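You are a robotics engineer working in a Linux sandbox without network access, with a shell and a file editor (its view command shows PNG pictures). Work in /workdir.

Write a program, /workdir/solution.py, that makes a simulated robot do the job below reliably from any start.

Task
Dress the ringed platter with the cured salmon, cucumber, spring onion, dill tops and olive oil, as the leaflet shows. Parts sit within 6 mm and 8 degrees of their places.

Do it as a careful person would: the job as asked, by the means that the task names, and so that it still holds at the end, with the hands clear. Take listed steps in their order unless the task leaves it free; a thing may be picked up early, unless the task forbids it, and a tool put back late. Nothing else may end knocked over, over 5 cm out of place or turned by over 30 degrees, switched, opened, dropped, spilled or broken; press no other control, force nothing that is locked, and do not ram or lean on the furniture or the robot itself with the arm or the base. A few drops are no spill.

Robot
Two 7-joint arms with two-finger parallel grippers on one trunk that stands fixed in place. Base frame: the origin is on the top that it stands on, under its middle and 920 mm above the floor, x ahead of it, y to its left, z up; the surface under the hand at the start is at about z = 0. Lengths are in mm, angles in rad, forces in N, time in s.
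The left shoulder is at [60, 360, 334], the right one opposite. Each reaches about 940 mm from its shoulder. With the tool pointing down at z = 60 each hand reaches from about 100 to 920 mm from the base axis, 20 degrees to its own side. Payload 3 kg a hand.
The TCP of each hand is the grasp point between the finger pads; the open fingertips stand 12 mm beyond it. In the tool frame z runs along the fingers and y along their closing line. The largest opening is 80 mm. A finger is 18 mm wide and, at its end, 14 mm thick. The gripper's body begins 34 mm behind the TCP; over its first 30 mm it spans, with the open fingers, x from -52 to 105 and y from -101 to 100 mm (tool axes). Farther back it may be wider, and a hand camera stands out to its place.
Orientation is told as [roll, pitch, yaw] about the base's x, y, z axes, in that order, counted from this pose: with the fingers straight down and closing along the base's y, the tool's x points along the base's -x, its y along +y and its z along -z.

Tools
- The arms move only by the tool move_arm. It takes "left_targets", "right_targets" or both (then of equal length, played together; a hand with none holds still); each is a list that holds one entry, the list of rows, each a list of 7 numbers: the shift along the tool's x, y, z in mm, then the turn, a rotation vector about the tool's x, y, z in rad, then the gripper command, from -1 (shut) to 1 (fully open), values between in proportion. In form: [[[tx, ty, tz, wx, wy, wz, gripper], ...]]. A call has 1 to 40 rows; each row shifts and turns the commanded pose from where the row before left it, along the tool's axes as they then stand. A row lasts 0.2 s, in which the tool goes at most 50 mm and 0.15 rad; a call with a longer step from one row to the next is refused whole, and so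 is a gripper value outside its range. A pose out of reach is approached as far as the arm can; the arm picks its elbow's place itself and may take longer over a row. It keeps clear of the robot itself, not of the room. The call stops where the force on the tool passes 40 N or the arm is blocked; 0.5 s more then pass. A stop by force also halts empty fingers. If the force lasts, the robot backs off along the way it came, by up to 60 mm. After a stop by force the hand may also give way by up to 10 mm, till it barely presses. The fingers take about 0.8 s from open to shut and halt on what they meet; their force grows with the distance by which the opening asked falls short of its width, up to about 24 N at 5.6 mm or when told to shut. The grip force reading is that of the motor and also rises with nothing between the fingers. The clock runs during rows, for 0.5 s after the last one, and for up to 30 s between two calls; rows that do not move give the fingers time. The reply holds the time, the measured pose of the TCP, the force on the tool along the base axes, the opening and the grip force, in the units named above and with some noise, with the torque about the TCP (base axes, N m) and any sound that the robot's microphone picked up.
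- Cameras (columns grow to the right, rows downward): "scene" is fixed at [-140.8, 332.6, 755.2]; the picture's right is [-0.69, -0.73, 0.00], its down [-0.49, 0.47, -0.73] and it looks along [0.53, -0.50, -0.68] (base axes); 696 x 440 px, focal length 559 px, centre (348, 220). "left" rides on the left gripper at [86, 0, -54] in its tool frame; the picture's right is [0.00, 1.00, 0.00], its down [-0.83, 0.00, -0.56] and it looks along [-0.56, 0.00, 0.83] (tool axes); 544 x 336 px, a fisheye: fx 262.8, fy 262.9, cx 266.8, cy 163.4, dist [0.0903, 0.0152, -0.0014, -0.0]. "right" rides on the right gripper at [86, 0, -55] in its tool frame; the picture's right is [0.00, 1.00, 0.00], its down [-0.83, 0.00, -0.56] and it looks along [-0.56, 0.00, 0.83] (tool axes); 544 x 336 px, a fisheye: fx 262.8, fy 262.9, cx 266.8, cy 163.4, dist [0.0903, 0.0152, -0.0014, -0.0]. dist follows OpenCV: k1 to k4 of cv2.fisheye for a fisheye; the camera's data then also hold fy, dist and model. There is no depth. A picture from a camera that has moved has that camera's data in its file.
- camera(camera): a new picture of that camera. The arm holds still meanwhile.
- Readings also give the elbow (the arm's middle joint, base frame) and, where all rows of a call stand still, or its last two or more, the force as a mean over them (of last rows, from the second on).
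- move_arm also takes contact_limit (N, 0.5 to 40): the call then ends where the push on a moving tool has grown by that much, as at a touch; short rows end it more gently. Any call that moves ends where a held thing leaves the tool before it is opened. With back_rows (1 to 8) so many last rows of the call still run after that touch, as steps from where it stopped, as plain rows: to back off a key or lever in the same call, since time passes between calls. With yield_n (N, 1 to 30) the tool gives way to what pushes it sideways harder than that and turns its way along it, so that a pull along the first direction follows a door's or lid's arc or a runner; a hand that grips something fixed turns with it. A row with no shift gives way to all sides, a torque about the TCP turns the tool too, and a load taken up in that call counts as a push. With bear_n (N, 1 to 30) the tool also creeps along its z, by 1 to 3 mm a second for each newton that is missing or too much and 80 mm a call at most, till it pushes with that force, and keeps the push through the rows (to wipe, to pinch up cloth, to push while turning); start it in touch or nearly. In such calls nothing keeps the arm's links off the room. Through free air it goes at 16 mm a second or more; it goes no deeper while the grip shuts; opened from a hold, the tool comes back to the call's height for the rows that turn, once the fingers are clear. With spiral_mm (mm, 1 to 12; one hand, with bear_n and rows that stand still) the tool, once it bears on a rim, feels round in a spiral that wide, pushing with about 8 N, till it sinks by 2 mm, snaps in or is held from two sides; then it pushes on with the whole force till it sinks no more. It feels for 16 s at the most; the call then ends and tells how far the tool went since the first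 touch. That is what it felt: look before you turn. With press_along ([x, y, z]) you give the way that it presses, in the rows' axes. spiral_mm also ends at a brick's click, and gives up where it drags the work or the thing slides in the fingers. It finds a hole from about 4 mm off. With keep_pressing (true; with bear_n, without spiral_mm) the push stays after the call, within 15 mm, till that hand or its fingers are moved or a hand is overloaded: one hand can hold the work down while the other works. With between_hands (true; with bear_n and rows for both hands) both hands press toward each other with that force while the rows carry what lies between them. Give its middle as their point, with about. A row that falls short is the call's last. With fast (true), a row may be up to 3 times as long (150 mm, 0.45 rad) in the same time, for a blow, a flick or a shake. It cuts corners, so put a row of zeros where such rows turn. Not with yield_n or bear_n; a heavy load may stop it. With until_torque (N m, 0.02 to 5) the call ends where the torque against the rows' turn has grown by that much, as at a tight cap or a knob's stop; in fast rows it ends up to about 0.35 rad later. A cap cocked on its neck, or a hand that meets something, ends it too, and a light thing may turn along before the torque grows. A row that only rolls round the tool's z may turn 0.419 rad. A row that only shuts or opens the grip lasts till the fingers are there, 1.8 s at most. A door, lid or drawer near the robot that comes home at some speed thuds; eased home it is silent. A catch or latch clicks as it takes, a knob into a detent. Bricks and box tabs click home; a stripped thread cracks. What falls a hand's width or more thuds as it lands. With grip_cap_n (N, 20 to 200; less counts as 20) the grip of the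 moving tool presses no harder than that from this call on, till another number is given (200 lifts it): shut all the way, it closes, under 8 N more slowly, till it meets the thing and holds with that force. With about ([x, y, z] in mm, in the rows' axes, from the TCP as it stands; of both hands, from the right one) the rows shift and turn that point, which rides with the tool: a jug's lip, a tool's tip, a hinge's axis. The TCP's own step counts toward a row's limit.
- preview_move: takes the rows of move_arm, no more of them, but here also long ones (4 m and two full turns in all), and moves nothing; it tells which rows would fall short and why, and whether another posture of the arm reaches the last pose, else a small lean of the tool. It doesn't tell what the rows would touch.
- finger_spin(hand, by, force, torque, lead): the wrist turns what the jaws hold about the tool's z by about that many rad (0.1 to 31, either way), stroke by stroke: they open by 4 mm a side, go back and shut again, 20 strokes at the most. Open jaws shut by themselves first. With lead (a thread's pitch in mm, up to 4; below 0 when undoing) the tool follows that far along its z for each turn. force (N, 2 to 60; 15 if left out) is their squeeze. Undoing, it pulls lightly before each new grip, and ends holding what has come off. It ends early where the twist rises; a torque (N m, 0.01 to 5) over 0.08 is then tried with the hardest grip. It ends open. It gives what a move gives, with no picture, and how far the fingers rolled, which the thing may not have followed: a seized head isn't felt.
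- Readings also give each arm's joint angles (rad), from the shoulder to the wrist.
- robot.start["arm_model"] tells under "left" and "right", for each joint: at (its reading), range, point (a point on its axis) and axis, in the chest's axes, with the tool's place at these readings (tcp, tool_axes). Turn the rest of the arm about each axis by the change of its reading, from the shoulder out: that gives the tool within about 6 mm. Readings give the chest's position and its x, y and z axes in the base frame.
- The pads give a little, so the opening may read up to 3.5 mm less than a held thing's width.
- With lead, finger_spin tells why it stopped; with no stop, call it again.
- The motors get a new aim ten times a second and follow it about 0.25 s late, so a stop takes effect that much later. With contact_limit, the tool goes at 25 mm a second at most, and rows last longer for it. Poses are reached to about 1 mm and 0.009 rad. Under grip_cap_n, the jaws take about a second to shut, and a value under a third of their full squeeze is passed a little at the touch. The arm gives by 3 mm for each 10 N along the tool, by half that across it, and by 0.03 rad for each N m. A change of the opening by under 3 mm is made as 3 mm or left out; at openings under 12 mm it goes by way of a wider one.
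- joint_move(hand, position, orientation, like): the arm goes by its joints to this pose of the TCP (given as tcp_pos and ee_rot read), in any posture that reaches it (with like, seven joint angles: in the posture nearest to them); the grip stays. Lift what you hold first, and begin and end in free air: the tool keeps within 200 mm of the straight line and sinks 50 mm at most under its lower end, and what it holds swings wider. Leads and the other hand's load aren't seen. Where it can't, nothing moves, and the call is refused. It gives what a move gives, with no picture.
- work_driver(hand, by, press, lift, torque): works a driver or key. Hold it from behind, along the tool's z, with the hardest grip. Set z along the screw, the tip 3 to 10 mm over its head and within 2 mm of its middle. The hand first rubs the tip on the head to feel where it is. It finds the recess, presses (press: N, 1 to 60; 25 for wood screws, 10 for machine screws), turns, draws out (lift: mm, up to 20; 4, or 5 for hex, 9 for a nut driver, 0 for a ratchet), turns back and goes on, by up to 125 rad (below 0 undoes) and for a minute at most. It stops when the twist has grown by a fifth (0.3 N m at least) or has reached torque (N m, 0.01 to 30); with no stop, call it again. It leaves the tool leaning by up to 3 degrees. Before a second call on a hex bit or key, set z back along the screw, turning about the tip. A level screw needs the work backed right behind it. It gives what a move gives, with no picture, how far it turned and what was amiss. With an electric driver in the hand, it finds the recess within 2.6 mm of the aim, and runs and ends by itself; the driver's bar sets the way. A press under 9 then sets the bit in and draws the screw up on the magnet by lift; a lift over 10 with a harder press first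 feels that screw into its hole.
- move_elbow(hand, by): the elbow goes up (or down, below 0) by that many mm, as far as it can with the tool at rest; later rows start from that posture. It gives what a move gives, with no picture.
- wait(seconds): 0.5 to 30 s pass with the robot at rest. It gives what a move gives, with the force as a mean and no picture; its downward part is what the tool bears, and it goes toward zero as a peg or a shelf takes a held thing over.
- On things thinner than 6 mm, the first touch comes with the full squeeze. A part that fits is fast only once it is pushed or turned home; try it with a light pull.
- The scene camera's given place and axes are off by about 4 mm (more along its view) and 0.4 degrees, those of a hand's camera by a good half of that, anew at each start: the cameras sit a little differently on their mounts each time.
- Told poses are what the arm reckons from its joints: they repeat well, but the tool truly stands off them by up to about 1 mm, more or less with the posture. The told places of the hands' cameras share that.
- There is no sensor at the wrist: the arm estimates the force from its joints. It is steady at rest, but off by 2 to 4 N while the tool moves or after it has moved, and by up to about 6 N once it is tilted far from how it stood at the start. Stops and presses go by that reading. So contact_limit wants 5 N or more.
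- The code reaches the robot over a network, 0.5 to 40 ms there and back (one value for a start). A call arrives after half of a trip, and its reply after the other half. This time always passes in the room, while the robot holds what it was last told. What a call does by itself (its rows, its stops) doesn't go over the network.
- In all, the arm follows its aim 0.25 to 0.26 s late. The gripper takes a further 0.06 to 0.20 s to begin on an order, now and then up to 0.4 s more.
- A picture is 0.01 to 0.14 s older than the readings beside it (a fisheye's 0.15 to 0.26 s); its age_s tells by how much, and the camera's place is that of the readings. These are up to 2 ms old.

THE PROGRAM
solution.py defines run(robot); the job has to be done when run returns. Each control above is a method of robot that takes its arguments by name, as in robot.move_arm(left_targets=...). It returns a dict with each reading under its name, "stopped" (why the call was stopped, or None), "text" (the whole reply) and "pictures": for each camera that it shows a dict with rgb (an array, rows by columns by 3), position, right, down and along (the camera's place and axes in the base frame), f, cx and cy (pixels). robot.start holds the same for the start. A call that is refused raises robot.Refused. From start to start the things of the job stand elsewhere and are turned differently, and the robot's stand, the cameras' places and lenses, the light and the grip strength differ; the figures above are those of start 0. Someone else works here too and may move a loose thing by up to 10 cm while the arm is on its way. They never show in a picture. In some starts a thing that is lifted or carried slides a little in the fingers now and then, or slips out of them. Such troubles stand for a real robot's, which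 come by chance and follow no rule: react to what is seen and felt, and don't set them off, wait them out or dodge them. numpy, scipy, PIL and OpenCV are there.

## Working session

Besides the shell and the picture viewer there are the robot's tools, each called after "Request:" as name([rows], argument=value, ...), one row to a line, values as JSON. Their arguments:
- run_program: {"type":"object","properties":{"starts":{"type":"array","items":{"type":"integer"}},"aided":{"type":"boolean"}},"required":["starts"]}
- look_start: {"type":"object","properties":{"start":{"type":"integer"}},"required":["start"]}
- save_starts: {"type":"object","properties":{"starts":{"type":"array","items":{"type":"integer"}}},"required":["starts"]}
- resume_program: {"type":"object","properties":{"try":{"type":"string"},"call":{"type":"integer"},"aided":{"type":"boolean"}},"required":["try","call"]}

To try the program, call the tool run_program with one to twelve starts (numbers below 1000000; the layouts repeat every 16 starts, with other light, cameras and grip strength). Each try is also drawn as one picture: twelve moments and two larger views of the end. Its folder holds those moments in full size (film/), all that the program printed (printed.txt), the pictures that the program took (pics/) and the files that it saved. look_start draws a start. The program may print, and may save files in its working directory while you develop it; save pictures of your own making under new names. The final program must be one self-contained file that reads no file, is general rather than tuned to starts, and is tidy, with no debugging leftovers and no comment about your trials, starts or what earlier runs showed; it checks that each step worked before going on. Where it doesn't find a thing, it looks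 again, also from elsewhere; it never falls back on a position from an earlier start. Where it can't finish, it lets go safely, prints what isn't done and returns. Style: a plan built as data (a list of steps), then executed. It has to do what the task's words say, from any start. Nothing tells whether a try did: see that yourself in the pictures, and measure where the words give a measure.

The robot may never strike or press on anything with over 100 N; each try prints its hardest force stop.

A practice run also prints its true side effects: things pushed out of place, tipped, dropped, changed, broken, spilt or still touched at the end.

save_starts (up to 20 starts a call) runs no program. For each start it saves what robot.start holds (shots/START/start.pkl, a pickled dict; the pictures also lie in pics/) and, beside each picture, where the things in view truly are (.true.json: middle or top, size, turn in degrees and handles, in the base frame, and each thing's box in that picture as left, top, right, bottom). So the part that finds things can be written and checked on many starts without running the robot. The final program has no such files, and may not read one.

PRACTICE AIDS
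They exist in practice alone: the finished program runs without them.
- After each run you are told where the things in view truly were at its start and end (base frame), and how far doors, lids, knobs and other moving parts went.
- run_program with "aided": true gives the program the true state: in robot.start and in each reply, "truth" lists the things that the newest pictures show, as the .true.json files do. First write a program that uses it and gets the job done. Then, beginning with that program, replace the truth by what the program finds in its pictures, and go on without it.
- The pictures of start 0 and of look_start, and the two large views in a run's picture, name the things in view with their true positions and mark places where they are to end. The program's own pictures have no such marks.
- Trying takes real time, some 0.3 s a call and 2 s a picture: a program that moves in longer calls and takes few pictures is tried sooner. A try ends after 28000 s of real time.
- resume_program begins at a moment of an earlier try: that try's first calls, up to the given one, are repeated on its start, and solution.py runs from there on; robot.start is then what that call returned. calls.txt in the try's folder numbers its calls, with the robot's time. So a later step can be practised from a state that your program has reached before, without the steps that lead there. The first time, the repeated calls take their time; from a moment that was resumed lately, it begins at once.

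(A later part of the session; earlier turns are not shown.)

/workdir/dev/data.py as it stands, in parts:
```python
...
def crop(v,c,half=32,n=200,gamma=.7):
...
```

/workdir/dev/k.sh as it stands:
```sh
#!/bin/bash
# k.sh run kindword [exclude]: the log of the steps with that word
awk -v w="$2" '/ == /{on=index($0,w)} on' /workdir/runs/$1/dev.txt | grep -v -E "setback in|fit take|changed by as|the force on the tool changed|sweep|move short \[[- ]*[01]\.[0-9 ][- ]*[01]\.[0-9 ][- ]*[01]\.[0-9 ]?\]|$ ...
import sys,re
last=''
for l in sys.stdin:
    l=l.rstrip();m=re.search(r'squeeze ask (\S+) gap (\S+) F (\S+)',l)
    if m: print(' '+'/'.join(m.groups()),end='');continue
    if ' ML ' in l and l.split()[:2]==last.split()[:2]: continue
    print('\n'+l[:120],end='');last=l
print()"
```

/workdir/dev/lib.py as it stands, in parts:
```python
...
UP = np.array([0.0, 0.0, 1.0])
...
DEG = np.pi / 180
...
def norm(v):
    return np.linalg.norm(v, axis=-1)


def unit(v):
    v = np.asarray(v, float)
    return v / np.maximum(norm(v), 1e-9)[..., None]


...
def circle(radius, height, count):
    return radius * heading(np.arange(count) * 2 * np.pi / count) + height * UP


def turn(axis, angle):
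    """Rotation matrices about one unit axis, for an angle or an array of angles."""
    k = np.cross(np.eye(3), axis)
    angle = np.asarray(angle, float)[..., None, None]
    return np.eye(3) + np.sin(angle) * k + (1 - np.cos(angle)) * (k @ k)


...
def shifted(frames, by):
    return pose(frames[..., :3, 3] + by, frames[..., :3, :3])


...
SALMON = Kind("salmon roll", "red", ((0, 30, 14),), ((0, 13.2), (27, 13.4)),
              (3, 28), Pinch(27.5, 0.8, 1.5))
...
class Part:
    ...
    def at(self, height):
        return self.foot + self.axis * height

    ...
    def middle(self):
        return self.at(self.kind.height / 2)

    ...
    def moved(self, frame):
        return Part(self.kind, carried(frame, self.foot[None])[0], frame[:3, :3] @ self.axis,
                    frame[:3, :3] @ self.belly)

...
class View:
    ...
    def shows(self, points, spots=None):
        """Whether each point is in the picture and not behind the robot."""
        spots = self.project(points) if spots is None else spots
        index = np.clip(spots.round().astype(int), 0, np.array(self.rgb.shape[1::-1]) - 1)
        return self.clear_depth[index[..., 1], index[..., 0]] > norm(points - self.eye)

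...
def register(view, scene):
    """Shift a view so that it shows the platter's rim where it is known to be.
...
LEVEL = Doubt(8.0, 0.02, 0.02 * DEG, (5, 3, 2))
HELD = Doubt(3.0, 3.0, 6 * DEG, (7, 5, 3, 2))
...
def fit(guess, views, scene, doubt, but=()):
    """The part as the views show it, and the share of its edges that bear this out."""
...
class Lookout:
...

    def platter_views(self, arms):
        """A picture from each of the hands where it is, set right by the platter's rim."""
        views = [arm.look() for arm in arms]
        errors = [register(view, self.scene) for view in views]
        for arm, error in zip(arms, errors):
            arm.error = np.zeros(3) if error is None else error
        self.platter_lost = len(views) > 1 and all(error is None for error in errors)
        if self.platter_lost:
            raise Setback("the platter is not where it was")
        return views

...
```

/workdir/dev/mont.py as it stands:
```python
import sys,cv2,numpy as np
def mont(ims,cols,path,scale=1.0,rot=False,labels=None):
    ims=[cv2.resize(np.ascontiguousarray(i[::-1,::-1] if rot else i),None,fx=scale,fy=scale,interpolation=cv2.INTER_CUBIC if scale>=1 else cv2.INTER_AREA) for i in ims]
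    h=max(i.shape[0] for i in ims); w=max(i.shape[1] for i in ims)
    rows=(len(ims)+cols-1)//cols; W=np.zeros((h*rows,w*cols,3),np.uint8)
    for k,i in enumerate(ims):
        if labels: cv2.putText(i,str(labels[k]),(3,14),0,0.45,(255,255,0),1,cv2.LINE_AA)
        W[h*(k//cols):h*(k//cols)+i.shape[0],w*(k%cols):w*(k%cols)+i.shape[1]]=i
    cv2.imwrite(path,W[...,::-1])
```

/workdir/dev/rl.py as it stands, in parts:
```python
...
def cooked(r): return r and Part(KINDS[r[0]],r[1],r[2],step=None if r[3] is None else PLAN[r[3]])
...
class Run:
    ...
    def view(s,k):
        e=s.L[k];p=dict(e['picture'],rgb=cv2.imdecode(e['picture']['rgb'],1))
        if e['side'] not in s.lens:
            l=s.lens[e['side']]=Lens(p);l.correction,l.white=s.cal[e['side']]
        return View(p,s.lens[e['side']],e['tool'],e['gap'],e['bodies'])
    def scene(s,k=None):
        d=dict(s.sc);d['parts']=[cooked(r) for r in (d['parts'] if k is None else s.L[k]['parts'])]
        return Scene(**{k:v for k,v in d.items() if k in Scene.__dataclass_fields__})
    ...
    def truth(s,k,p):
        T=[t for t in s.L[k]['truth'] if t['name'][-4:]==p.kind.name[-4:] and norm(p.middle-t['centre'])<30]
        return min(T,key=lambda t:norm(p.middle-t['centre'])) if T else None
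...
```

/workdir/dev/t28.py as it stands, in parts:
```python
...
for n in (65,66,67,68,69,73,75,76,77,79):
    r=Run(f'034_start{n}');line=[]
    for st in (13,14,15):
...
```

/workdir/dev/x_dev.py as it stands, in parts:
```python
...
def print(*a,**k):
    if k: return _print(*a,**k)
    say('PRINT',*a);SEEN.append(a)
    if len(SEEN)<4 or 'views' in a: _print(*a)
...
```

Request:
run_program(starts=[1,3,5,10,19,65], aided=true)

```text
start 1: the program ran to its end; ended at 477 s after 317 calls; force stops 0; side effects: none; picture: runs/035_start1/film.png
truly, at the start (base frame, mm): ringed platter middle [350.0, -120.0, 7.0], turned -90.0 degrees; cucumber cup middle [175.0, -95.0, 13.0], turned -100.0 degrees; salmon roll middle [248.0, -438.0, 15.0], turned 76.0 degrees; dill top middle [548.0, 189.0, 6.0], turned 168.0 degrees; cucumber ribbon curl middle [273.0, 159.0, 22.0], turned -90.0 degrees; spring onion brush middle [495.0, 138.0, 37.0], turned -90.0 degrees; cucumber cup middle [190.0, 149.0, 21.0], turned -101.0 degrees; salmon roll middle [203.0, -200.0, 15.0], turned -179.0 degrees; dill top middle [393.0, 139.0, 6.0], turned 6.0 degrees; cucumber ribbon curl middle [337.0, 94.0, 14.0], turned -174.0 degrees; spring onion brush middle [495.0, 74.0, 37.0], turned -90.0 degrees; cucumber cup middle [420.0, 41.0, 13.0], turned -56.0 degrees; salmon roll middle [242.0, -323.0, 23.0], turned -83.0 degrees; dill top middle [512.0, -203.0, 6.0], turned -102.0 degrees; cucumber ribbon curl middle [378.0, -281.0, 22.0], turned 80.0 degrees; spring onion brush middle [495.0, 10.0, 37.0], turned -90.0 degrees
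truly, at the end (base frame, mm): ringed platter middle [350.0, -120.0, 7.0], turned -90.0 degrees; cucumber cup middle [175.0, -95.0, 13.0], turned -100.0 degrees; salmon roll middle [248.0, -438.0, 15.0], turned 76.0 degrees; dill top middle [548.0, 189.0, 6.0], turned 168.0 degrees; cucumber ribbon curl middle [273.0, 159.0, 22.0], turned -90.0 degrees; spring onion brush middle [495.0, 138.0, 37.0], turned -90.0 degrees; cucumber cup middle [190.0, 149.0, 21.0], turned -101.0 degrees; salmon roll middle [416.0, -117.0, 33.0], turned 168.0 degrees; dill top middle [393.0, 139.0, 6.0], turned 6.0 degrees; cucumber ribbon curl middle [337.0, 94.0, 14.0], turned -174.0 degrees; spring onion brush middle [495.0, 74.0, 37.0], turned -90.0 degrees; cucumber cup middle [417.0, -118.0, 22.0], turned -69.0 degrees; salmon roll middle [242.0, -323.0, 23.0], turned -83.0 degrees; dill top middle [513.0, -140.0, 19.0], turned 91.0 degrees; cucumber ribbon curl middle [378.0, -281.0, 22.0], turned 80.0 degrees; spring onion brush middle [495.0, 10.0, 37.0], turned -90.0 degrees
Not done: the dill top on ring 1
61 views 643 s

start 3: the program ran to its end; ended at 401 s after 266 calls; force stops 0; side effects: none; picture: runs/035_start3/film.png
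truly, at the start (base frame, mm): ringed platter middle [346.0, -125.0, 7.0], turned -90.0 degrees; cucumber cup middle [424.0, 61.0, 13.0], turned 153.0 degrees; salmon roll middle [481.0, -317.0, 15.0], turned -171.0 degrees; dill top middle [588.0, 167.0, 6.0], turned -166.0 degrees; cucumber ribbon curl middle [432.0, 153.0, 14.0], turned -95.0 degrees; spring onion brush middle [495.0, 138.0, 37.0], turned -90.0 degrees; cucumber cup middle [212.0, 95.0, 21.0], turned -65.0 degrees; salmon roll middle [235.0, -407.0, 23.0], turned 20.0 degrees; dill top middle [359.0, 98.0, 6.0], turned -152.0 degrees; cucumber ribbon curl middle [313.0, 158.0, 19.0], turned -178.0 degrees; spring onion brush middle [495.0, 74.0, 37.0], turned -90.0 degrees; cucumber cup middle [212.0, 31.0, 21.0], turned -40.0 degrees; salmon roll middle [316.0, -367.0, 23.0], turned -130.0 degrees; dill top middle [356.0, 30.0, 6.0], turned -147.0 degrees; cucumber ribbon curl middle [175.0, -90.0, 14.0], turned -85.0 degrees; spring onion brush middle [495.0, 10.0, 37.0], turned -90.0 degrees
truly, at the end (base frame, mm): ringed platter middle [346.0, -125.0, 7.0], turned -90.0 degrees; cucumber cup middle [415.0, -124.0, 22.0], turned 176.0 degrees; salmon roll middle [414.0, -125.0, 33.0], turned -127.0 degrees; dill top middle [588.0, 167.0, 6.0], turned -166.0 degrees; cucumber ribbon curl middle [432.0, 153.0, 14.0], turned -95.0 degrees; spring onion brush middle [495.0, 138.0, 37.0], turned -90.0 degrees; cucumber cup middle [212.0, 95.0, 21.0], turned -65.0 degrees; salmon roll middle [235.0, -407.0, 23.0], turned 20.0 degrees; dill top middle [359.0, 98.0, 6.0], turned -152.0 degrees; cucumber ribbon curl middle [313.0, 158.0, 19.0], turned -178.0 degrees; spring onion brush middle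 [495.0, 74.0, 37.0], turned -90.0 degrees; cucumber cup middle [212.0, 31.0, 21.0], turned -40.0 degrees; salmon roll middle [316.0, -367.0, 23.0], turned -130.0 degrees; dill top middle [337.0, -155.0, 21.0], turned -4.0 degrees; cucumber ribbon curl middle [175.0, -90.0, 14.0], turned -85.0 degrees; spring onion brush middle [495.0, 10.0, 37.0], turned -90.0 degrees
Not done: the dill top on ring 1
57 views 569 s

start 5: the program ran to its end; ended at 697 s after 467 calls; force stops 0; side effects: bites dill2 is still touched; picture: runs/035_start5/film.png
truly, at the start (base frame, mm): ringed platter middle [350.0, -120.0, 7.0], turned -90.0 degrees; cucumber cup middle [364.0, 144.0, 13.0], turned 175.0 degrees; salmon roll middle [179.0, -99.0, 15.0], turned 8.0 degrees; dill top middle [428.0, 149.0, 6.0], turned -105.0 degrees; cucumber ribbon curl middle [409.0, 71.0, 14.0], turned 41.0 degrees; spring onion brush middle [495.0, 138.0, 37.0], turned -90.0 degrees; cucumber cup middle [191.0, 129.0, 21.0], turned 127.0 degrees; salmon roll middle [176.0, -186.0, 15.0], turned -40.0 degrees; dill top middle [591.0, 118.0, 6.0], turned 120.0 degrees; cucumber ribbon curl middle [273.0, 95.0, 22.0], turned -20.0 degrees; spring onion brush middle [495.0, 74.0, 37.0], turned -90.0 degrees; cucumber cup middle [212.0, 31.0, 21.0], turned -40.0 degrees; salmon roll middle [514.0, -209.0, 15.0], turned 169.0 degrees; dill top middle [443.0, -309.0, 6.0], turned -94.0 degrees; cucumber ribbon curl middle [273.0, 31.0, 22.0], turned 50.0 degrees; spring onion brush middle [495.0, 10.0, 37.0], turned -90.0 degrees
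truly, at the end (base frame, mm): ringed platter middle [350.0, -120.0, 7.0], turned -90.0 degrees; cucumber cup middle [364.0, 144.0, 13.0], turned 175.0 degrees; salmon roll middle [179.0, -99.0, 15.0], turned 8.0 degrees; dill top middle [428.0, 149.0, 6.0], turned -105.0 degrees; cucumber ribbon curl middle [409.0, 71.0, 14.0], turned 41.0 degrees; spring onion brush middle [495.0, 138.0, 37.0], turned -90.0 degrees; cucumber cup middle [191.0, 129.0, 21.0], turned 127.0 degrees; salmon roll middle [176.0, -186.0, 15.0], turned -40.0 degrees; dill top middle [591.0, 118.0, 6.0], turned 120.0 degrees; cucumber ribbon curl middle [273.0, 95.0, 22.0], turned -20.0 degrees; spring onion brush middle [495.0, 74.0, 37.0], turned -90.0 degrees; cucumber cup middle [419.0, -117.0, 22.0], turned -80.0 degrees; salmon roll middle [419.0, -116.0, 33.0], turned -160.0 degrees; dill top middle [415.0, -114.0, 91.0], turned -143.0 degrees; cucumber ribbon curl middle [273.0, 31.0, 22.0], turned 50.0 degrees; spring onion brush middle [495.0, 10.0, 37.0], turned -90.0 degrees
Not done: the dill top on ring 1
75 views 918 s

start 10: the program ran to its end; ended at 383 s after 254 calls; force stops 0; side effects: none; picture: runs/035_start10/film.png
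truly, at the start (base frame, mm): ringed platter middle [350.0, -120.0, 7.0], turned -90.0 degrees; cucumber cup middle [269.0, 145.0, 21.0], turned 144.0 degrees; salmon roll middle [500.0, -215.0, 15.0], turned -93.0 degrees; dill top middle [624.0, 143.0, 6.0], turned -67.0 degrees; cucumber ribbon curl middle [348.0, 132.0, 14.0], turned 114.0 degrees; spring onion brush middle [506.0, 143.0, 37.0], turned -88.0 degrees; salmon roll middle [354.0, -317.0, 23.0], turned 174.0 degrees; dill top middle [418.0, 125.0, 6.0], turned 13.0 degrees; cucumber ribbon curl middle [516.0, -99.0, 14.0], turned 142.0 degrees; spring onion brush middle [509.0, 79.0, 37.0], turned -88.0 degrees; salmon roll middle [490.0, -288.0, 15.0], turned -11.0 degrees; dill top middle [403.0, 64.0, 6.0], turned -83.0 degrees; cucumber ribbon curl middle [271.0, 55.0, 22.0], turned 34.0 degrees; spring onion brush middle [511.0, 15.0, 37.0], turned -88.0 degrees; olive oil dish middle [300.0, -395.0, 22.0], turned -122.0 degrees; leaflet middle [664.0, -140.0, 133.0], turned -90.0 degrees
truly, at the end (base frame, mm): ringed platter middle [350.0, -120.0, 7.0], turned -90.0 degrees; cucumber cup middle [269.0, 145.0, 21.0], turned 144.0 degrees; salmon roll middle [419.0, -119.0, 33.0], turned -86.0 degrees; dill top middle [624.0, 143.0, 6.0], turned -67.0 degrees; cucumber ribbon curl middle [348.0, 132.0, 14.0], turned 114.0 degrees; spring onion brush middle [506.0, 143.0, 37.0], turned -88.0 degrees; cucumber cup middle [168.0, 8.0, 18.0], turned 116.0 degrees; salmon roll middle [354.0, -317.0, 23.0], turned 174.0 degrees; dill top middle [418.0, 125.0, 6.0], turned 13.0 degrees; cucumber ribbon curl middle [516.0, -99.0, 14.0], turned 142.0 degrees; spring onion brush middle [509.0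, 79.0, 37.0], turned -88.0 degrees; cucumber cup middle [418.0, -119.0, 22.0], turned 71.0 degrees; salmon roll middle [490.0, -288.0, 15.0], turned -11.0 degrees; dill top middle [467.0, -205.0, 7.0], turned -172.0 degrees; cucumber ribbon curl middle [271.0, 55.0, 22.0], turned 34.0 degrees; spring onion brush middle [511.0, 15.0, 37.0], turned -88.0 degrees
Not done: the dill top on ring 1
57 views 532 s

start 19: the program ran to its end; ended at 718 s after 474 calls; force stops 0; side effects: none; picture: runs/035_start19/film.png
truly, at the start (base frame, mm): ringed platter middle [346.0, -125.0, 7.0], turned -90.0 degrees; cucumber cup middle [424.0, 61.0, 13.0], turned 153.0 degrees; salmon roll middle [481.0, -317.0, 15.0], turned -171.0 degrees; dill top middle [588.0, 167.0, 6.0], turned -166.0 degrees; cucumber ribbon curl middle [432.0, 153.0, 14.0], turned -95.0 degrees; spring onion brush middle [495.0, 138.0, 37.0], turned -90.0 degrees; cucumber cup middle [212.0, 95.0, 21.0], turned -65.0 degrees; salmon roll middle [235.0, -407.0, 23.0], turned 20.0 degrees; dill top middle [359.0, 98.0, 6.0], turned -152.0 degrees; cucumber ribbon curl middle [313.0, 158.0, 19.0], turned -178.0 degrees; spring onion brush middle [495.0, 74.0, 37.0], turned -90.0 degrees; cucumber cup middle [212.0, 31.0, 21.0], turned -40.0 degrees; salmon roll middle [316.0, -367.0, 23.0], turned -130.0 degrees; dill top middle [356.0, 30.0, 6.0], turned -147.0 degrees; cucumber ribbon curl middle [175.0, -90.0, 14.0], turned -85.0 degrees; spring onion brush middle [495.0, 10.0, 37.0], turned -90.0 degrees
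truly, at the end (base frame, mm): ringed platter middle [346.0, -125.0, 7.0], turned -90.0 degrees; cucumber cup middle [417.0, -124.0, 22.0], turned 170.0 degrees; salmon roll middle [415.0, -124.0, 33.0], turned -153.0 degrees; dill top middle [588.0, 167.0, 6.0], turned -166.0 degrees; cucumber ribbon curl middle [432.0, 153.0, 14.0], turned -95.0 degrees; spring onion brush middle [495.0, 138.0, 37.0], turned -90.0 degrees; cucumber cup middle [212.0, 95.0, 21.0], turned -65.0 degrees; salmon roll middle [235.0, -407.0, 23.0], turned 20.0 degrees; dill top middle [359.0, 98.0, 6.0], turned -152.0 degrees; cucumber ribbon curl middle [313.0, 158.0, 19.0], turned -178.0 degrees; spring onion brush middle [495.0, 74.0, 37.0], turned -90.0 degrees; cucumber cup middle [212.0, 31.0, 21.0], turned -40.0 degrees; salmon roll middle [316.0, -367.0, 23.0], turned -130.0 degrees; dill top middle [409.0, -121.0, 53.0], turned -172.0 degrees; cucumber ribbon curl middle [175.0, -90.0, 14.0], turned -85.0 degrees; spring onion brush middle [495.0, 10.0, 37.0], turned -90.0 degrees
Not done: the dill top on ring 1
75 views 932 s

start 65: the program ran to its end; ended at 944 s after 694 calls; force stops 0; side effects: none; picture: runs/035_start65/film.png
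truly, at the start (base frame, mm): ringed platter middle [350.0, -120.0, 7.0], turned -90.0 degrees; salmon roll middle [248.0, -438.0, 15.0], turned 76.0 degrees; dill top middle [548.0, 189.0, 6.0], turned 168.0 degrees; cucumber ribbon curl middle [273.0, 159.0, 22.0], turned -90.0 degrees; spring onion brush middle [495.0, 138.0, 37.0], turned -90.0 degrees; dill top middle [393.0, 139.0, 6.0], turned 6.0 degrees; cucumber ribbon curl middle [337.0, 94.0, 14.0], turned -174.0 degrees; spring onion brush middle [495.0, 74.0, 37.0], turned -90.0 degrees; cucumber cup middle [420.0, 41.0, 13.0], turned -56.0 degrees; salmon roll middle [242.0, -323.0, 23.0], turned -83.0 degrees; dill top middle [512.0, -203.0, 6.0], turned -102.0 degrees; cucumber ribbon curl middle [378.0, -281.0, 22.0], turned 80.0 degrees; spring onion brush middle [495.0, 10.0, 37.0], turned -90.0 degrees; olive oil dish middle [447.0, -310.0, 14.0], turned 7.0 degrees; garnish block middle [495.0, 90.0, 12.0], turned -90.0 degrees; leaflet middle [663.0, -141.0, 133.0], turned -89.0 degrees
truly, at the end (base frame, mm): ringed platter middle [350.0, -120.0, 7.0], turned -90.0 degrees; cucumber cup middle [175.0, -95.0, 13.0], turned -100.0 degrees; salmon roll middle [248.0, -438.0, 15.0], turned 76.0 degrees; dill top middle [548.0, 189.0, 6.0], turned 168.0 degrees; cucumber ribbon curl middle [273.0, 159.0, 22.0], turned -90.0 degrees; spring onion brush middle [495.0, 138.0, 37.0], turned -90.0 degrees; cucumber cup middle [190.0, 149.0, 21.0], turned -101.0 degrees; salmon roll middle [419.0, -121.0, 33.0], turned -124.0 degrees; dill top middle [393.0, 139.0, 6.0], turned 6.0 degrees; cucumber ribbon curl middle [337.0, 94.0, 14.0], turned -174.0 degrees; spring onion brush middle [495.0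, 74.0, 37.0], turned -90.0 degrees; cucumber cup middle [420.0, -119.0, 22.0], turned -62.0 degrees; salmon roll middle [242.0, -323.0, 23.0], turned -83.0 degrees; dill top middle [417.0, -116.0, 54.0], turned 177.0 degrees; cucumber ribbon curl middle [378.0, -281.0, 22.0], turned 80.0 degrees; spring onion brush middle [495.0, 10.0, 37.0], turned -90.0 degrees
Not done: the dill top on ring 1
83 views 1120 s
```

```bash
cd /workdir/runs; cat > ../dev/x.sh <<'E'
#!/bin/bash
for f in /workdir/runs/$1*/dev.txt; do echo "#$(basename $(dirname $f))"; grep -h EXP $f | sed -E 's/ +/ /g; s/\[ /[/g; s/^ ?[0-9]+ v[0-9]+ EXP //; s/ z33//g; s/ z54//g; s/s T0 /s/g; s/d T/T/g; s/\.0? /. /g' | awk -F'|' '{sub(/ s\[.*/," ",$3); a=$2; b=$4; sub(/.* s\[/,"",a); sub(/.* s\[/,"",b); if(a==b) sub(/ s\[.*/," ",$4); print $1"|"$2"|"$3"|"$4"|"$5}'| cut -c1-150; done
E
chmod +x ../dev/x.sh; ../dev/x.sh 035; ../dev/k.sh 035_start3 dill inspect | tail -12 | cut -c1-150
```

```text
#035_start1
40 2. 1 4. 18. 32.6 | T4 [3.2 1.4] z53 s[-0.3 -0.6] | T4 [3.2 1.4] | T4 [3.2 1.4] | 29
0 1. 1 4. 22.6 21.1 | T5 [16. -5.1] z79 s T2 [3.8 -1.7] z30 | T15 [9.3 -5.5] z84 | s[3.8 -1.7] | 301
#035_start10
20 1. 0 3.2 2.4 | T12 [10. -8.1] z79 s[0.2 -1.2] | | | 39
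#035_start19
60 1. 1 3.2 2.4 33.3 | T4 [1.4 -1.5] z55 s[-0.4 -0.3] | T8 [-0.8 -1.6] | T8 [-0.8 -1.6] | 30
0 1. 0 3.2 3.3 | T3 [0.2 -3.4] s[-4. -0.] | | T6 [-0.6 2. ] | 29
0 1. 1 4. 3.8 32.8 | T2 [2.1 -4.6] s[-2.7 -0.4] | T1 [2.4 -3.2] | T6 [1.3 0.7] | 29
60 1. 0 4. 3.1 | T2 [0.9 -0.6] s[-1.8 0.1] | | T9 [1.5 -3.7] z53 | 29
0 1. 0 3.2 3.3 | T3 [2.4 -3.2] z53 s[-1.8 0.1] | | T4 [3.3 -2.7] | 28
0 2. 0 3.2 3.1 | T2 [2.5 -3.2] s[-1.3 -0.8] | | T9 [4. 0.] z53 | 33
60 2. 0 4. 0.1 | T5 [5.4 -0.3] s[-0.4 -0.3] | | T5 [5.4 -0.3] | 40
fail the fingers found nothing to hold||||
#035_start3
40 1. 1 4. 5.2 32.9 | T2 [3.7 1.5] s[-0.3 0.3] | T4 [5. 1.1] | T4 [5. 1.1] | 30
fail it has slipped out of the fingers||||
#035_start5
60 2. 1 3.2 2.8 32.8 | T2 [3.4 1.8] s[-0.6 0.7] | T4 [4.7 1.4] | T4 [4.7 1.4] | 30
20 1. 0 3.2 2.8 | T1 [4.4 0.1] s[-0.6 0.7] | | T1 [4.4 0.1] | 30
0 2. 1 4. 3.5 33.1 | T3 [5.4 -1.7] s[0.4 -1. ] | T6 [6.2 -1.2] | T6 [6.2 -1.2] | 30
40 2. 1 4. 2.2 32.7 | T4 [7.1 -0.7] s[1.8 -1.4] | T4 [6.7 -2.1] | T4 [6.7 -2.1] | 33
40 2. 1 4. 3.3 32.3 | T3 [3.5 -0.4] s[-1. -0.7] | T4 [4.4 0.1] | T5 [4.4 0.1] | 33
20 2. 1 3.2 0. 31.9 | T6 [4.5 -2.2] z53 s[-1. -0.7] | T6 [5. -3.1] | T6 [5. -3.1] | 33
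20 2. 1 3.2 0.1 31.7 | T7 [5. -3.] z53 s[-1. -0.7] | T7 [5. -3.] z53 | T7 [5. -3.] z53 | 35
fail it has slipped out of the fingers||||
#035_start65
0 1. 0 4. 2.4 | T2 [5.2 -0.7] s[-0.3 0.7] | | T3 [5.2 -0.7] | 28
40 1. 1 4. 3.1 32.8 | T3 [3.3 0.5] s[-1.2 0.2] | T4 [3.3 0.5] | T4 [3.3 0.5] | 28
40 2. 0 3.2 2.7 | T1 [4.2 1. ] s[0.2 -0.1] | | T1 [4.7 0.1] | 28
40 1. 1 4. 2.4 32.6 | T1 [5.3 -3. ] z63 s[0.3 -2.4] | T4 [5.3 -3. ] | T8 [3.3 0.5] | 28
60 1. 1 3.2 1.7 21.1 | T0 [3.9 -2.7] z52 s[0.3 -2.4] | T2 [3.9 -2.7] | T8 [2.7 -6.7] | 28
40 2. 0 4. 0.6 | T3 [4.7 -2.2] s[0.3 -2.4] | | T5 [5.1 -0.9] | 25
40 1. 1 4. 2.2 20.5 | T3 [1.5 -0.5] z53 s[-2. -0.2] | T4 [2.4 -0.1] | T9 [3.3 0.4] z53 | 24
40 1. 0 3.2 3.2 | T3 [2.4 -0. ] z53 s[-1.2 0.2] | | T8 [3.5 -4. ] z53 | 25
0 1. 1 3.2 2.8 20.6 | T2 [3.4 -1.8] z53 s[-1.2 0.2] | T3 [2.5 -2.3] | T5 [2.2 -3.6] | 26
fail the fingers found nothing to hold||||
v48 plan left Seat cost 3.3 lean 24 axis -54 h 61 off 4 w 32.8 31.5/31.8/0.0 30.8/31.1/0.0 30.1/30.4/2.8
v49 STOP move_arm row 1 (left hand): the held thing left the tool; the commanded p 29.7/27.6/30.5 30.2/30.4/0.0
v49 STOP move_arm row 1 (left hand): the held thing left the tool; the commanded p 29.4/27.3/31.4 29.9/29.4/6.3
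v51 ML [1.7 0.6 -1.8] 4 deg a0.86 top [418.4 -123.7 107.8] t4 | err [2.4 -1.7 -0.2] T5
v53 ML [-0.2 -0.2 1. ] 1 deg a0.83 top [416.1 -123.7 92.9] t1 | err [2.1 -1.7 0.9] T0
v55 ML [0.4 0.2 -0. ] 1 deg a0.82 top [415.9 -125.5 91.5] t1 | err [1.9 -2.5 1.5] T1
v55 EXP 40 1.0 1 4.0 5.2 32.9 | d T2 31.5/31.8/0.1 30.8/31.1/0.0 30.1/30.1/0.7 29.4/29.7/2.4 29.0/29.4/3.2
v57 ML [0.2 0.2 -1.4] 2 deg a0.81 top [414. -125.2 91.9] t2 | err [2. -2.2 0.9] T2
v57 STOP move_arm row 7 (left hand): the held thing left the tool; the commanded p
v57 EXP fail it has slipped out of the fingers
v57 PRINT Not done: the dill top on ring 1
v57 PRINT 57 views 569 s
```

```bash
cd /workdir/dev; export OMP_NUM_THREADS=1; cat > t29.py <<'E'
import sys
from rl import *
R=[]
for n in (65,66,67,68,69,73,75,76,77,79):
    r=Run(f'034_start{n}')
    for st in (13,14,15):
        ke=[k for k,e in enumerate(r.L) if e['tag'][-2:]==['insert','platter_views'] and e['step']==st]
        if not ke: continue
        k=ke[-2]-2;e=r.L[k];sc=r.scene(k);a=e['arms'][e['side']];V=[r.view(k),r.view(k+1)];err=[register(v,sc) for v in V]
        E=[np.zeros(3) if x is None else x for x in err]
        g=cooked(a['load']).moved(shifted(a['tool'],E[0]));held,ag=fit(g,V,sc,HELD)
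        rec=min((p for p in sc.parts if p.kind is SALMON),key=lambda p:norm(p.middle-g.foot))
        b=-unit(a['tool'][:3,0]*[1,1,0]);F=np.array([b,np.cross(UP,b)])
        td=r.truth(k+1,held) or r.truth(k,held);ts=r.truth(k+1,rec)
        if not td or not ts: continue
        stem=td['centre']-turn(UP,(td['yaw']-60)*DEG)@[2.9,0,0]
        wl=replace(sc,parts=sc.parts+[held]);s2,a2=fit(rec,V,wl,LEVEL,[rec])
        w=V[1].eye-held.foot;az=np.degrees(np.arctan2(*(F@w)[::-1]))
        row=np.r_[F@(held.middle-stem),F@(rec.middle-ts['centre']),F@(s2.middle-ts['centre'])];R.append(row)
        print(n,k,e['side'][0],f'az{az:.0f} d{norm(w):.0f} a{ag:.2f} t{held.tilt/DEG:.0f}/{td["tilt"]} z{held.middle[2]-stem[2]:.1f}',row[:2],row[2:4],row[4:],f'{a2:.2f}',''.join('-+'[x is not None] for x in err),int(V[0].shows(rec.at(25)[None])[0]))
R=np.array(R);np.set_printoptions(precision=2);print(R.mean(0),R.std(0),(R[:,:2]-R[:,2:4]).std(0),(R[:,:2]-R[:,4:]).std(0))
E
PYTHONPATH=.:$PYTHONPATH python3 t29.py | sed -E 's/ +/ /g; s/\[ /[/g'
```

```text
65 173 l az55 d314 a0.80 t1/0 z0.5 [-0.9 0.1] [-0.7 -0.2] [0.3 -0.7] 0.61 ++ 1
65 188 r az-67 d271 a0.73 t0/0 z1.2 [0.6 -2.5] [0.2 -1. ] [1.3 -2.6] 0.67 ++ 1
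65 203 l az121 d379 a0.63 t0/0 z-0.1 [0. 0.3] [-1.2 0.1] [0.4 0.5] 0.70 ++ 1
66 217 r az-79 d345 a0.69 t1/1 z1.4 [-1.3 0.5] [0.6 0.8] [0. -0.5] 0.61 ++ 1
66 232 r az-49 d311 a0.75 t0/0 z-0.1 [0.7 -1.3] [-0.3 0.7] [1.2 -0.3] 0.77 ++ 1
66 247 r az39 d239 a0.31 t1/2 z0.7 [-1.6 -1.1] [-1.1 -0.3] [-0.8 -0.1] 0.57 ++ 1
67 177 l az52 d247 a0.62 t0/1 z-11.1 [1.6 -0.5] [-0. -0.3] [1.6 0.4] 0.67 ++ 1
67 192 r az-68 d264 a0.72 t2/3 z-0.2 [2.2 -0.2] [1.8 0.7] [2.1 1.4] 0.70 ++ 1
67 207 r az-38 d238 a0.94 t1/1 z0.7 [0.5 0.2] [-0.1 -0.2] [-0.2 0.5] 0.67 ++ 1
68 181 r az-68 d264 a0.74 t1/1 z-0.8 [0.9 -0.3] [0.1 -1.4] [-0.1 -0.6] 0.67 ++ 1
68 200 r az-69 d264 a0.67 t1/4 z0.8 [1.8 -1.4] [1.4 0. ] [1.2 0.2] 0.65 ++ 1
69 195 l az51 d317 a0.72 t1/1 z-1.5 [-0.3 -0.5] [-0.7 -0.1] [0.9 0. ] 0.65 ++ 1
69 210 r az-69 d272 a0.70 t1/3 z1.0 [0.5 -1.2] [1.1 -0.5] [1.3 -0.1] 0.74 ++ 1
69 225 l az91 d313 a0.75 t2/1 z0.8 [-0.1 0.5] [0.2 -0.9] [0.3 -0.6] 0.74 ++ 1
73 211 r az-21 d241 a0.73 t1/4 z1.0 [-4.1 -1. ] [-0.2 -0.8] [-0.9 -1.2] 0.58 ++ 1
73 226 r az-68 d270 a0.79 t1/1 z0.8 [0.3 0. ] [-0.5 -1. ] [0.2 -0.6] 0.73 ++ 1
73 243 l az73 d266 a0.74 t2/2 z-0.1 [-0.8 0.3] [-0.8 0.5] [-1. -1.4] 0.56 -+ 1
75 183 l az46 d240 a0.79 t1/1 z0.6 [-0.2 -0.9] [-1.6 1. ] [-1.4 0.7] 0.52 ++ 1
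75 204 r az-56 d268 a0.74 t2/3 z1.2 [-0.9 -1.1] [-1.3 -0.5] [-1.3 -0.3] 0.64 ++ 1
75 223 r az-43 d241 a0.94 t1/2 z0.5 [-0.2 -0.3] [0.8 -0.1] [0.7 0.6] 0.66 ++ 1
76 183 r az-70 d270 a0.79 t1/1 z-0.3 [-0.1 0.2] [1. -0.7] [1.3 -0.3] 0.64 ++ 1
76 201 r az-58 d241 a0.74 t0/0 z0.9 [-0.7 -0.1] [-0.2 -0. ] [-0.8 1.1] 0.63 ++ 1
76 216 l az91 d311 a0.76 t1/1 z1.3 [0. -0.9] [0.2 -1.2] [0.8 -1.4] 0.70 ++ 1
77 178 l az53 d315 a0.77 t3/2 z1.7 [-1.5 -0.7] [0.8 -0.1] [1. -0.2] 0.57 ++ 1
77 193 l az62 d241 a0.89 t1/2 z1.2 [-0.6 -1.7] [-0.5 -0.1] [0.7 -0.7] 0.60 ++ 1
79 195 r az-62 d264 a0.84 t1/1 z-0.0 [-0.1 0.4] [-1.1 -1. ] [-0.7 -0.2] 0.62 ++ 1
79 212 r az-138 d417 a0.68 t5/5 z0.2 [0.7 0.1] [-0.5 0.8] [1. 0.6] 0.69 ++ 1
79 231 r az-37 d234 a0.94 t1/1 z0.7 [-0.8 -0.4] [0.3 0.7] [1. 0.4] 0.70 ++ 1
[-0.15 -0.48 -0.08 -0.18 0.35 -0.2 ] [1.2 0.73 0.84 0.65 0.93 0.83] [1.21 0.92] [1. 0.87]
```

```bash
cd /workdir/dev; export OMP_NUM_THREADS=1; ./k.sh 034_start67 "dill top on ring 1" "inspect|MS|seated" | cut -c1-110; ./k.sh 034_start73 "dill top on ring 1" "inspect|seated|squeeze" | cut -c1-110;  ./k.sh 034_start66 "dill top on ring 5" "inspect|squeeze" | cut -c1-110 | head -12; cat > t24.py <<'E'
import sys
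from rl import *
ims=[];labs=[]
for w in sys.argv[1:]:
    if '_' in w: r=Run(w);continue
    k=int(w);e=r.L[k];v=r.view(k);sc=r.scene(k);err=register(v,sc)
    H=[s for s,a in e['arms'].items() if a['load']]
    if H: a=e['arms'][H[0]];p=cooked(a['load']).moved(a['tool'])
    else: p=sc.parts[-1]
    im,to=crop(v,p.at(28),48,200)
    a,b=to(np.array([p.foot,p.at(72)]));
    for s in np.linspace(0,1,10): cv2.circle(im,tuple((a+s*(b-a)).round().astype(int).tolist()),1,(255,0,255),-1)
    ims.append(im);labs.append(w)
mont(ims,6,'../v/a.png',labels=labs)
E
PYTHONPATH=.:$PYTHONPATH python3 t24.py 034_start67 173 174 175 176 177 178 034_start73 205 206 209 210 211 212 034_start66 245 246 247 248 249 250
```

```text
v167 == the dill top on ring 1
v170 plan left Seat cost 3.5 lean 25 axis -54 h 61 off 4 w 32.8 31.5/32.0/0.1 31.0/31.2/0.6 30.5/30.4/1.1 29.7
v173 ML [-0.8 -0.9 0.1] 1 deg a0.88 top [415.9 -125.4 109.9] t1 | err [0.9 -0.4 0.9] T1
v175 ML [0.3 0.3 -3.7] 0 deg a0.72 top [417.4 -124.2 88.3] t0 | err [1.4 -0.2 -3.7] T1
v177 ML [-0.2 -0.1 -4.4] 0 deg a0.66 top [416.3 -125.7 88.2] t1 | err [1.3 0.3 -7.8] T2
v179 ML [-0.1 0.1 -3.4] 1 deg a0.62 top [417.2 -124.4 88.9] t0 | err [1.2 -0.4 -11.1] T1
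v181 ML [0.8 0.2 0. ] 3 deg a0.73 top [417.8 -124.5 78.7] t3 | err [2.8 0.5 -11.3] T1
v181 before d T1
v181 release left side 28 gap 30.0 stem y 0.8 belly -178 spin -149
v186 after d T5

v195 == the dill top on ring 1
v198 plan right StopoverFalse cost 6.5 lean 8 axis -102 h 57 off 4 w 34.8
v199 release right side -90 gap 23.7 stem y -0.0 belly 176 spin []
v202 plan right Seat cost 3.2 lean 24 axis -54 h 61 off 4 w 32.8
v205 ML [-2.5 11.5 1.1] 13 deg a0.65 top [419.1 -206.9 111.4] t13 | err [3.1 -1.9 -3.6] T26
v205 P ring 1: it has shifted in the fingers
v205 == the dill top on ring 1
v207 ML [0.9 -0.1 2.1] 15 deg a0.89 top [415.9 -210.1 111.6] t15 | err [3.9 -2.1 -0.4] T17
v207 P ring 1: it has shifted in the fingers
v207 == the dill top on ring 1
v209 ML [1.4 0. -1.1] 1 deg a0.85 top [417.9 -196. 103.7] t1 | err [4.9 -3. -1.3] T2
v211 ML [0.6 -0.3 1.4] 5 deg a0.74 top [421.7 -219.4 94.4] t5 | err [4.7 -3.4 0.4] T2
v213 ML [-0.4 0.1 0.5] 2 deg a0.73 top [420.9 -218.2 93. ] t1 | err [4.9 -3.2 1. ] T4
v215 ML [-0.2 0.4 0. ] 1 deg a0.71 top [420.4 -217.6 78. ] t1 | err [4.4 -3.6 1. ] T3
v215 before d T5
v215 release right side -18 gap 24.0 stem y 0.0 belly -147 spin -179
v220 after d T8

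v241 == the dill top on ring 5
v244 plan right Seat cost 7.3 lean 48 axis -30 h 69 off 2 w 32.8
v247 ML [-0.5 0.2 -0.2] 1 deg a0.43 top [314.4 -130.7 110.3] t1 | err [-1.6 -3.7 1.3] T1
v249 ML [-0.1 0.3 -0.3] 1 deg a0.31 top [314.5 -131.1 93.7] t1 | err [-2.5 -3.1 0.7] T2
v251 ML [-0. 0.8 -0. ] 1 deg a0.33 top [314.8 -130.1 80.4] t1 | err [-2.2 -2.1 1.4] T2
v251 before d T3
v251 release right side -120 gap 30.3 stem y 1.1 belly 175 spin -156
v256 after d T5
v256 MS [0. 0. 0.] 0 deg a0.00 top [317.3 -126.7 52.6] t1 | err [-1.7 -2.7 -1.4] T5
v256 P ring 5: it does not sit in its place
v256 == the dill top on ring 5
```

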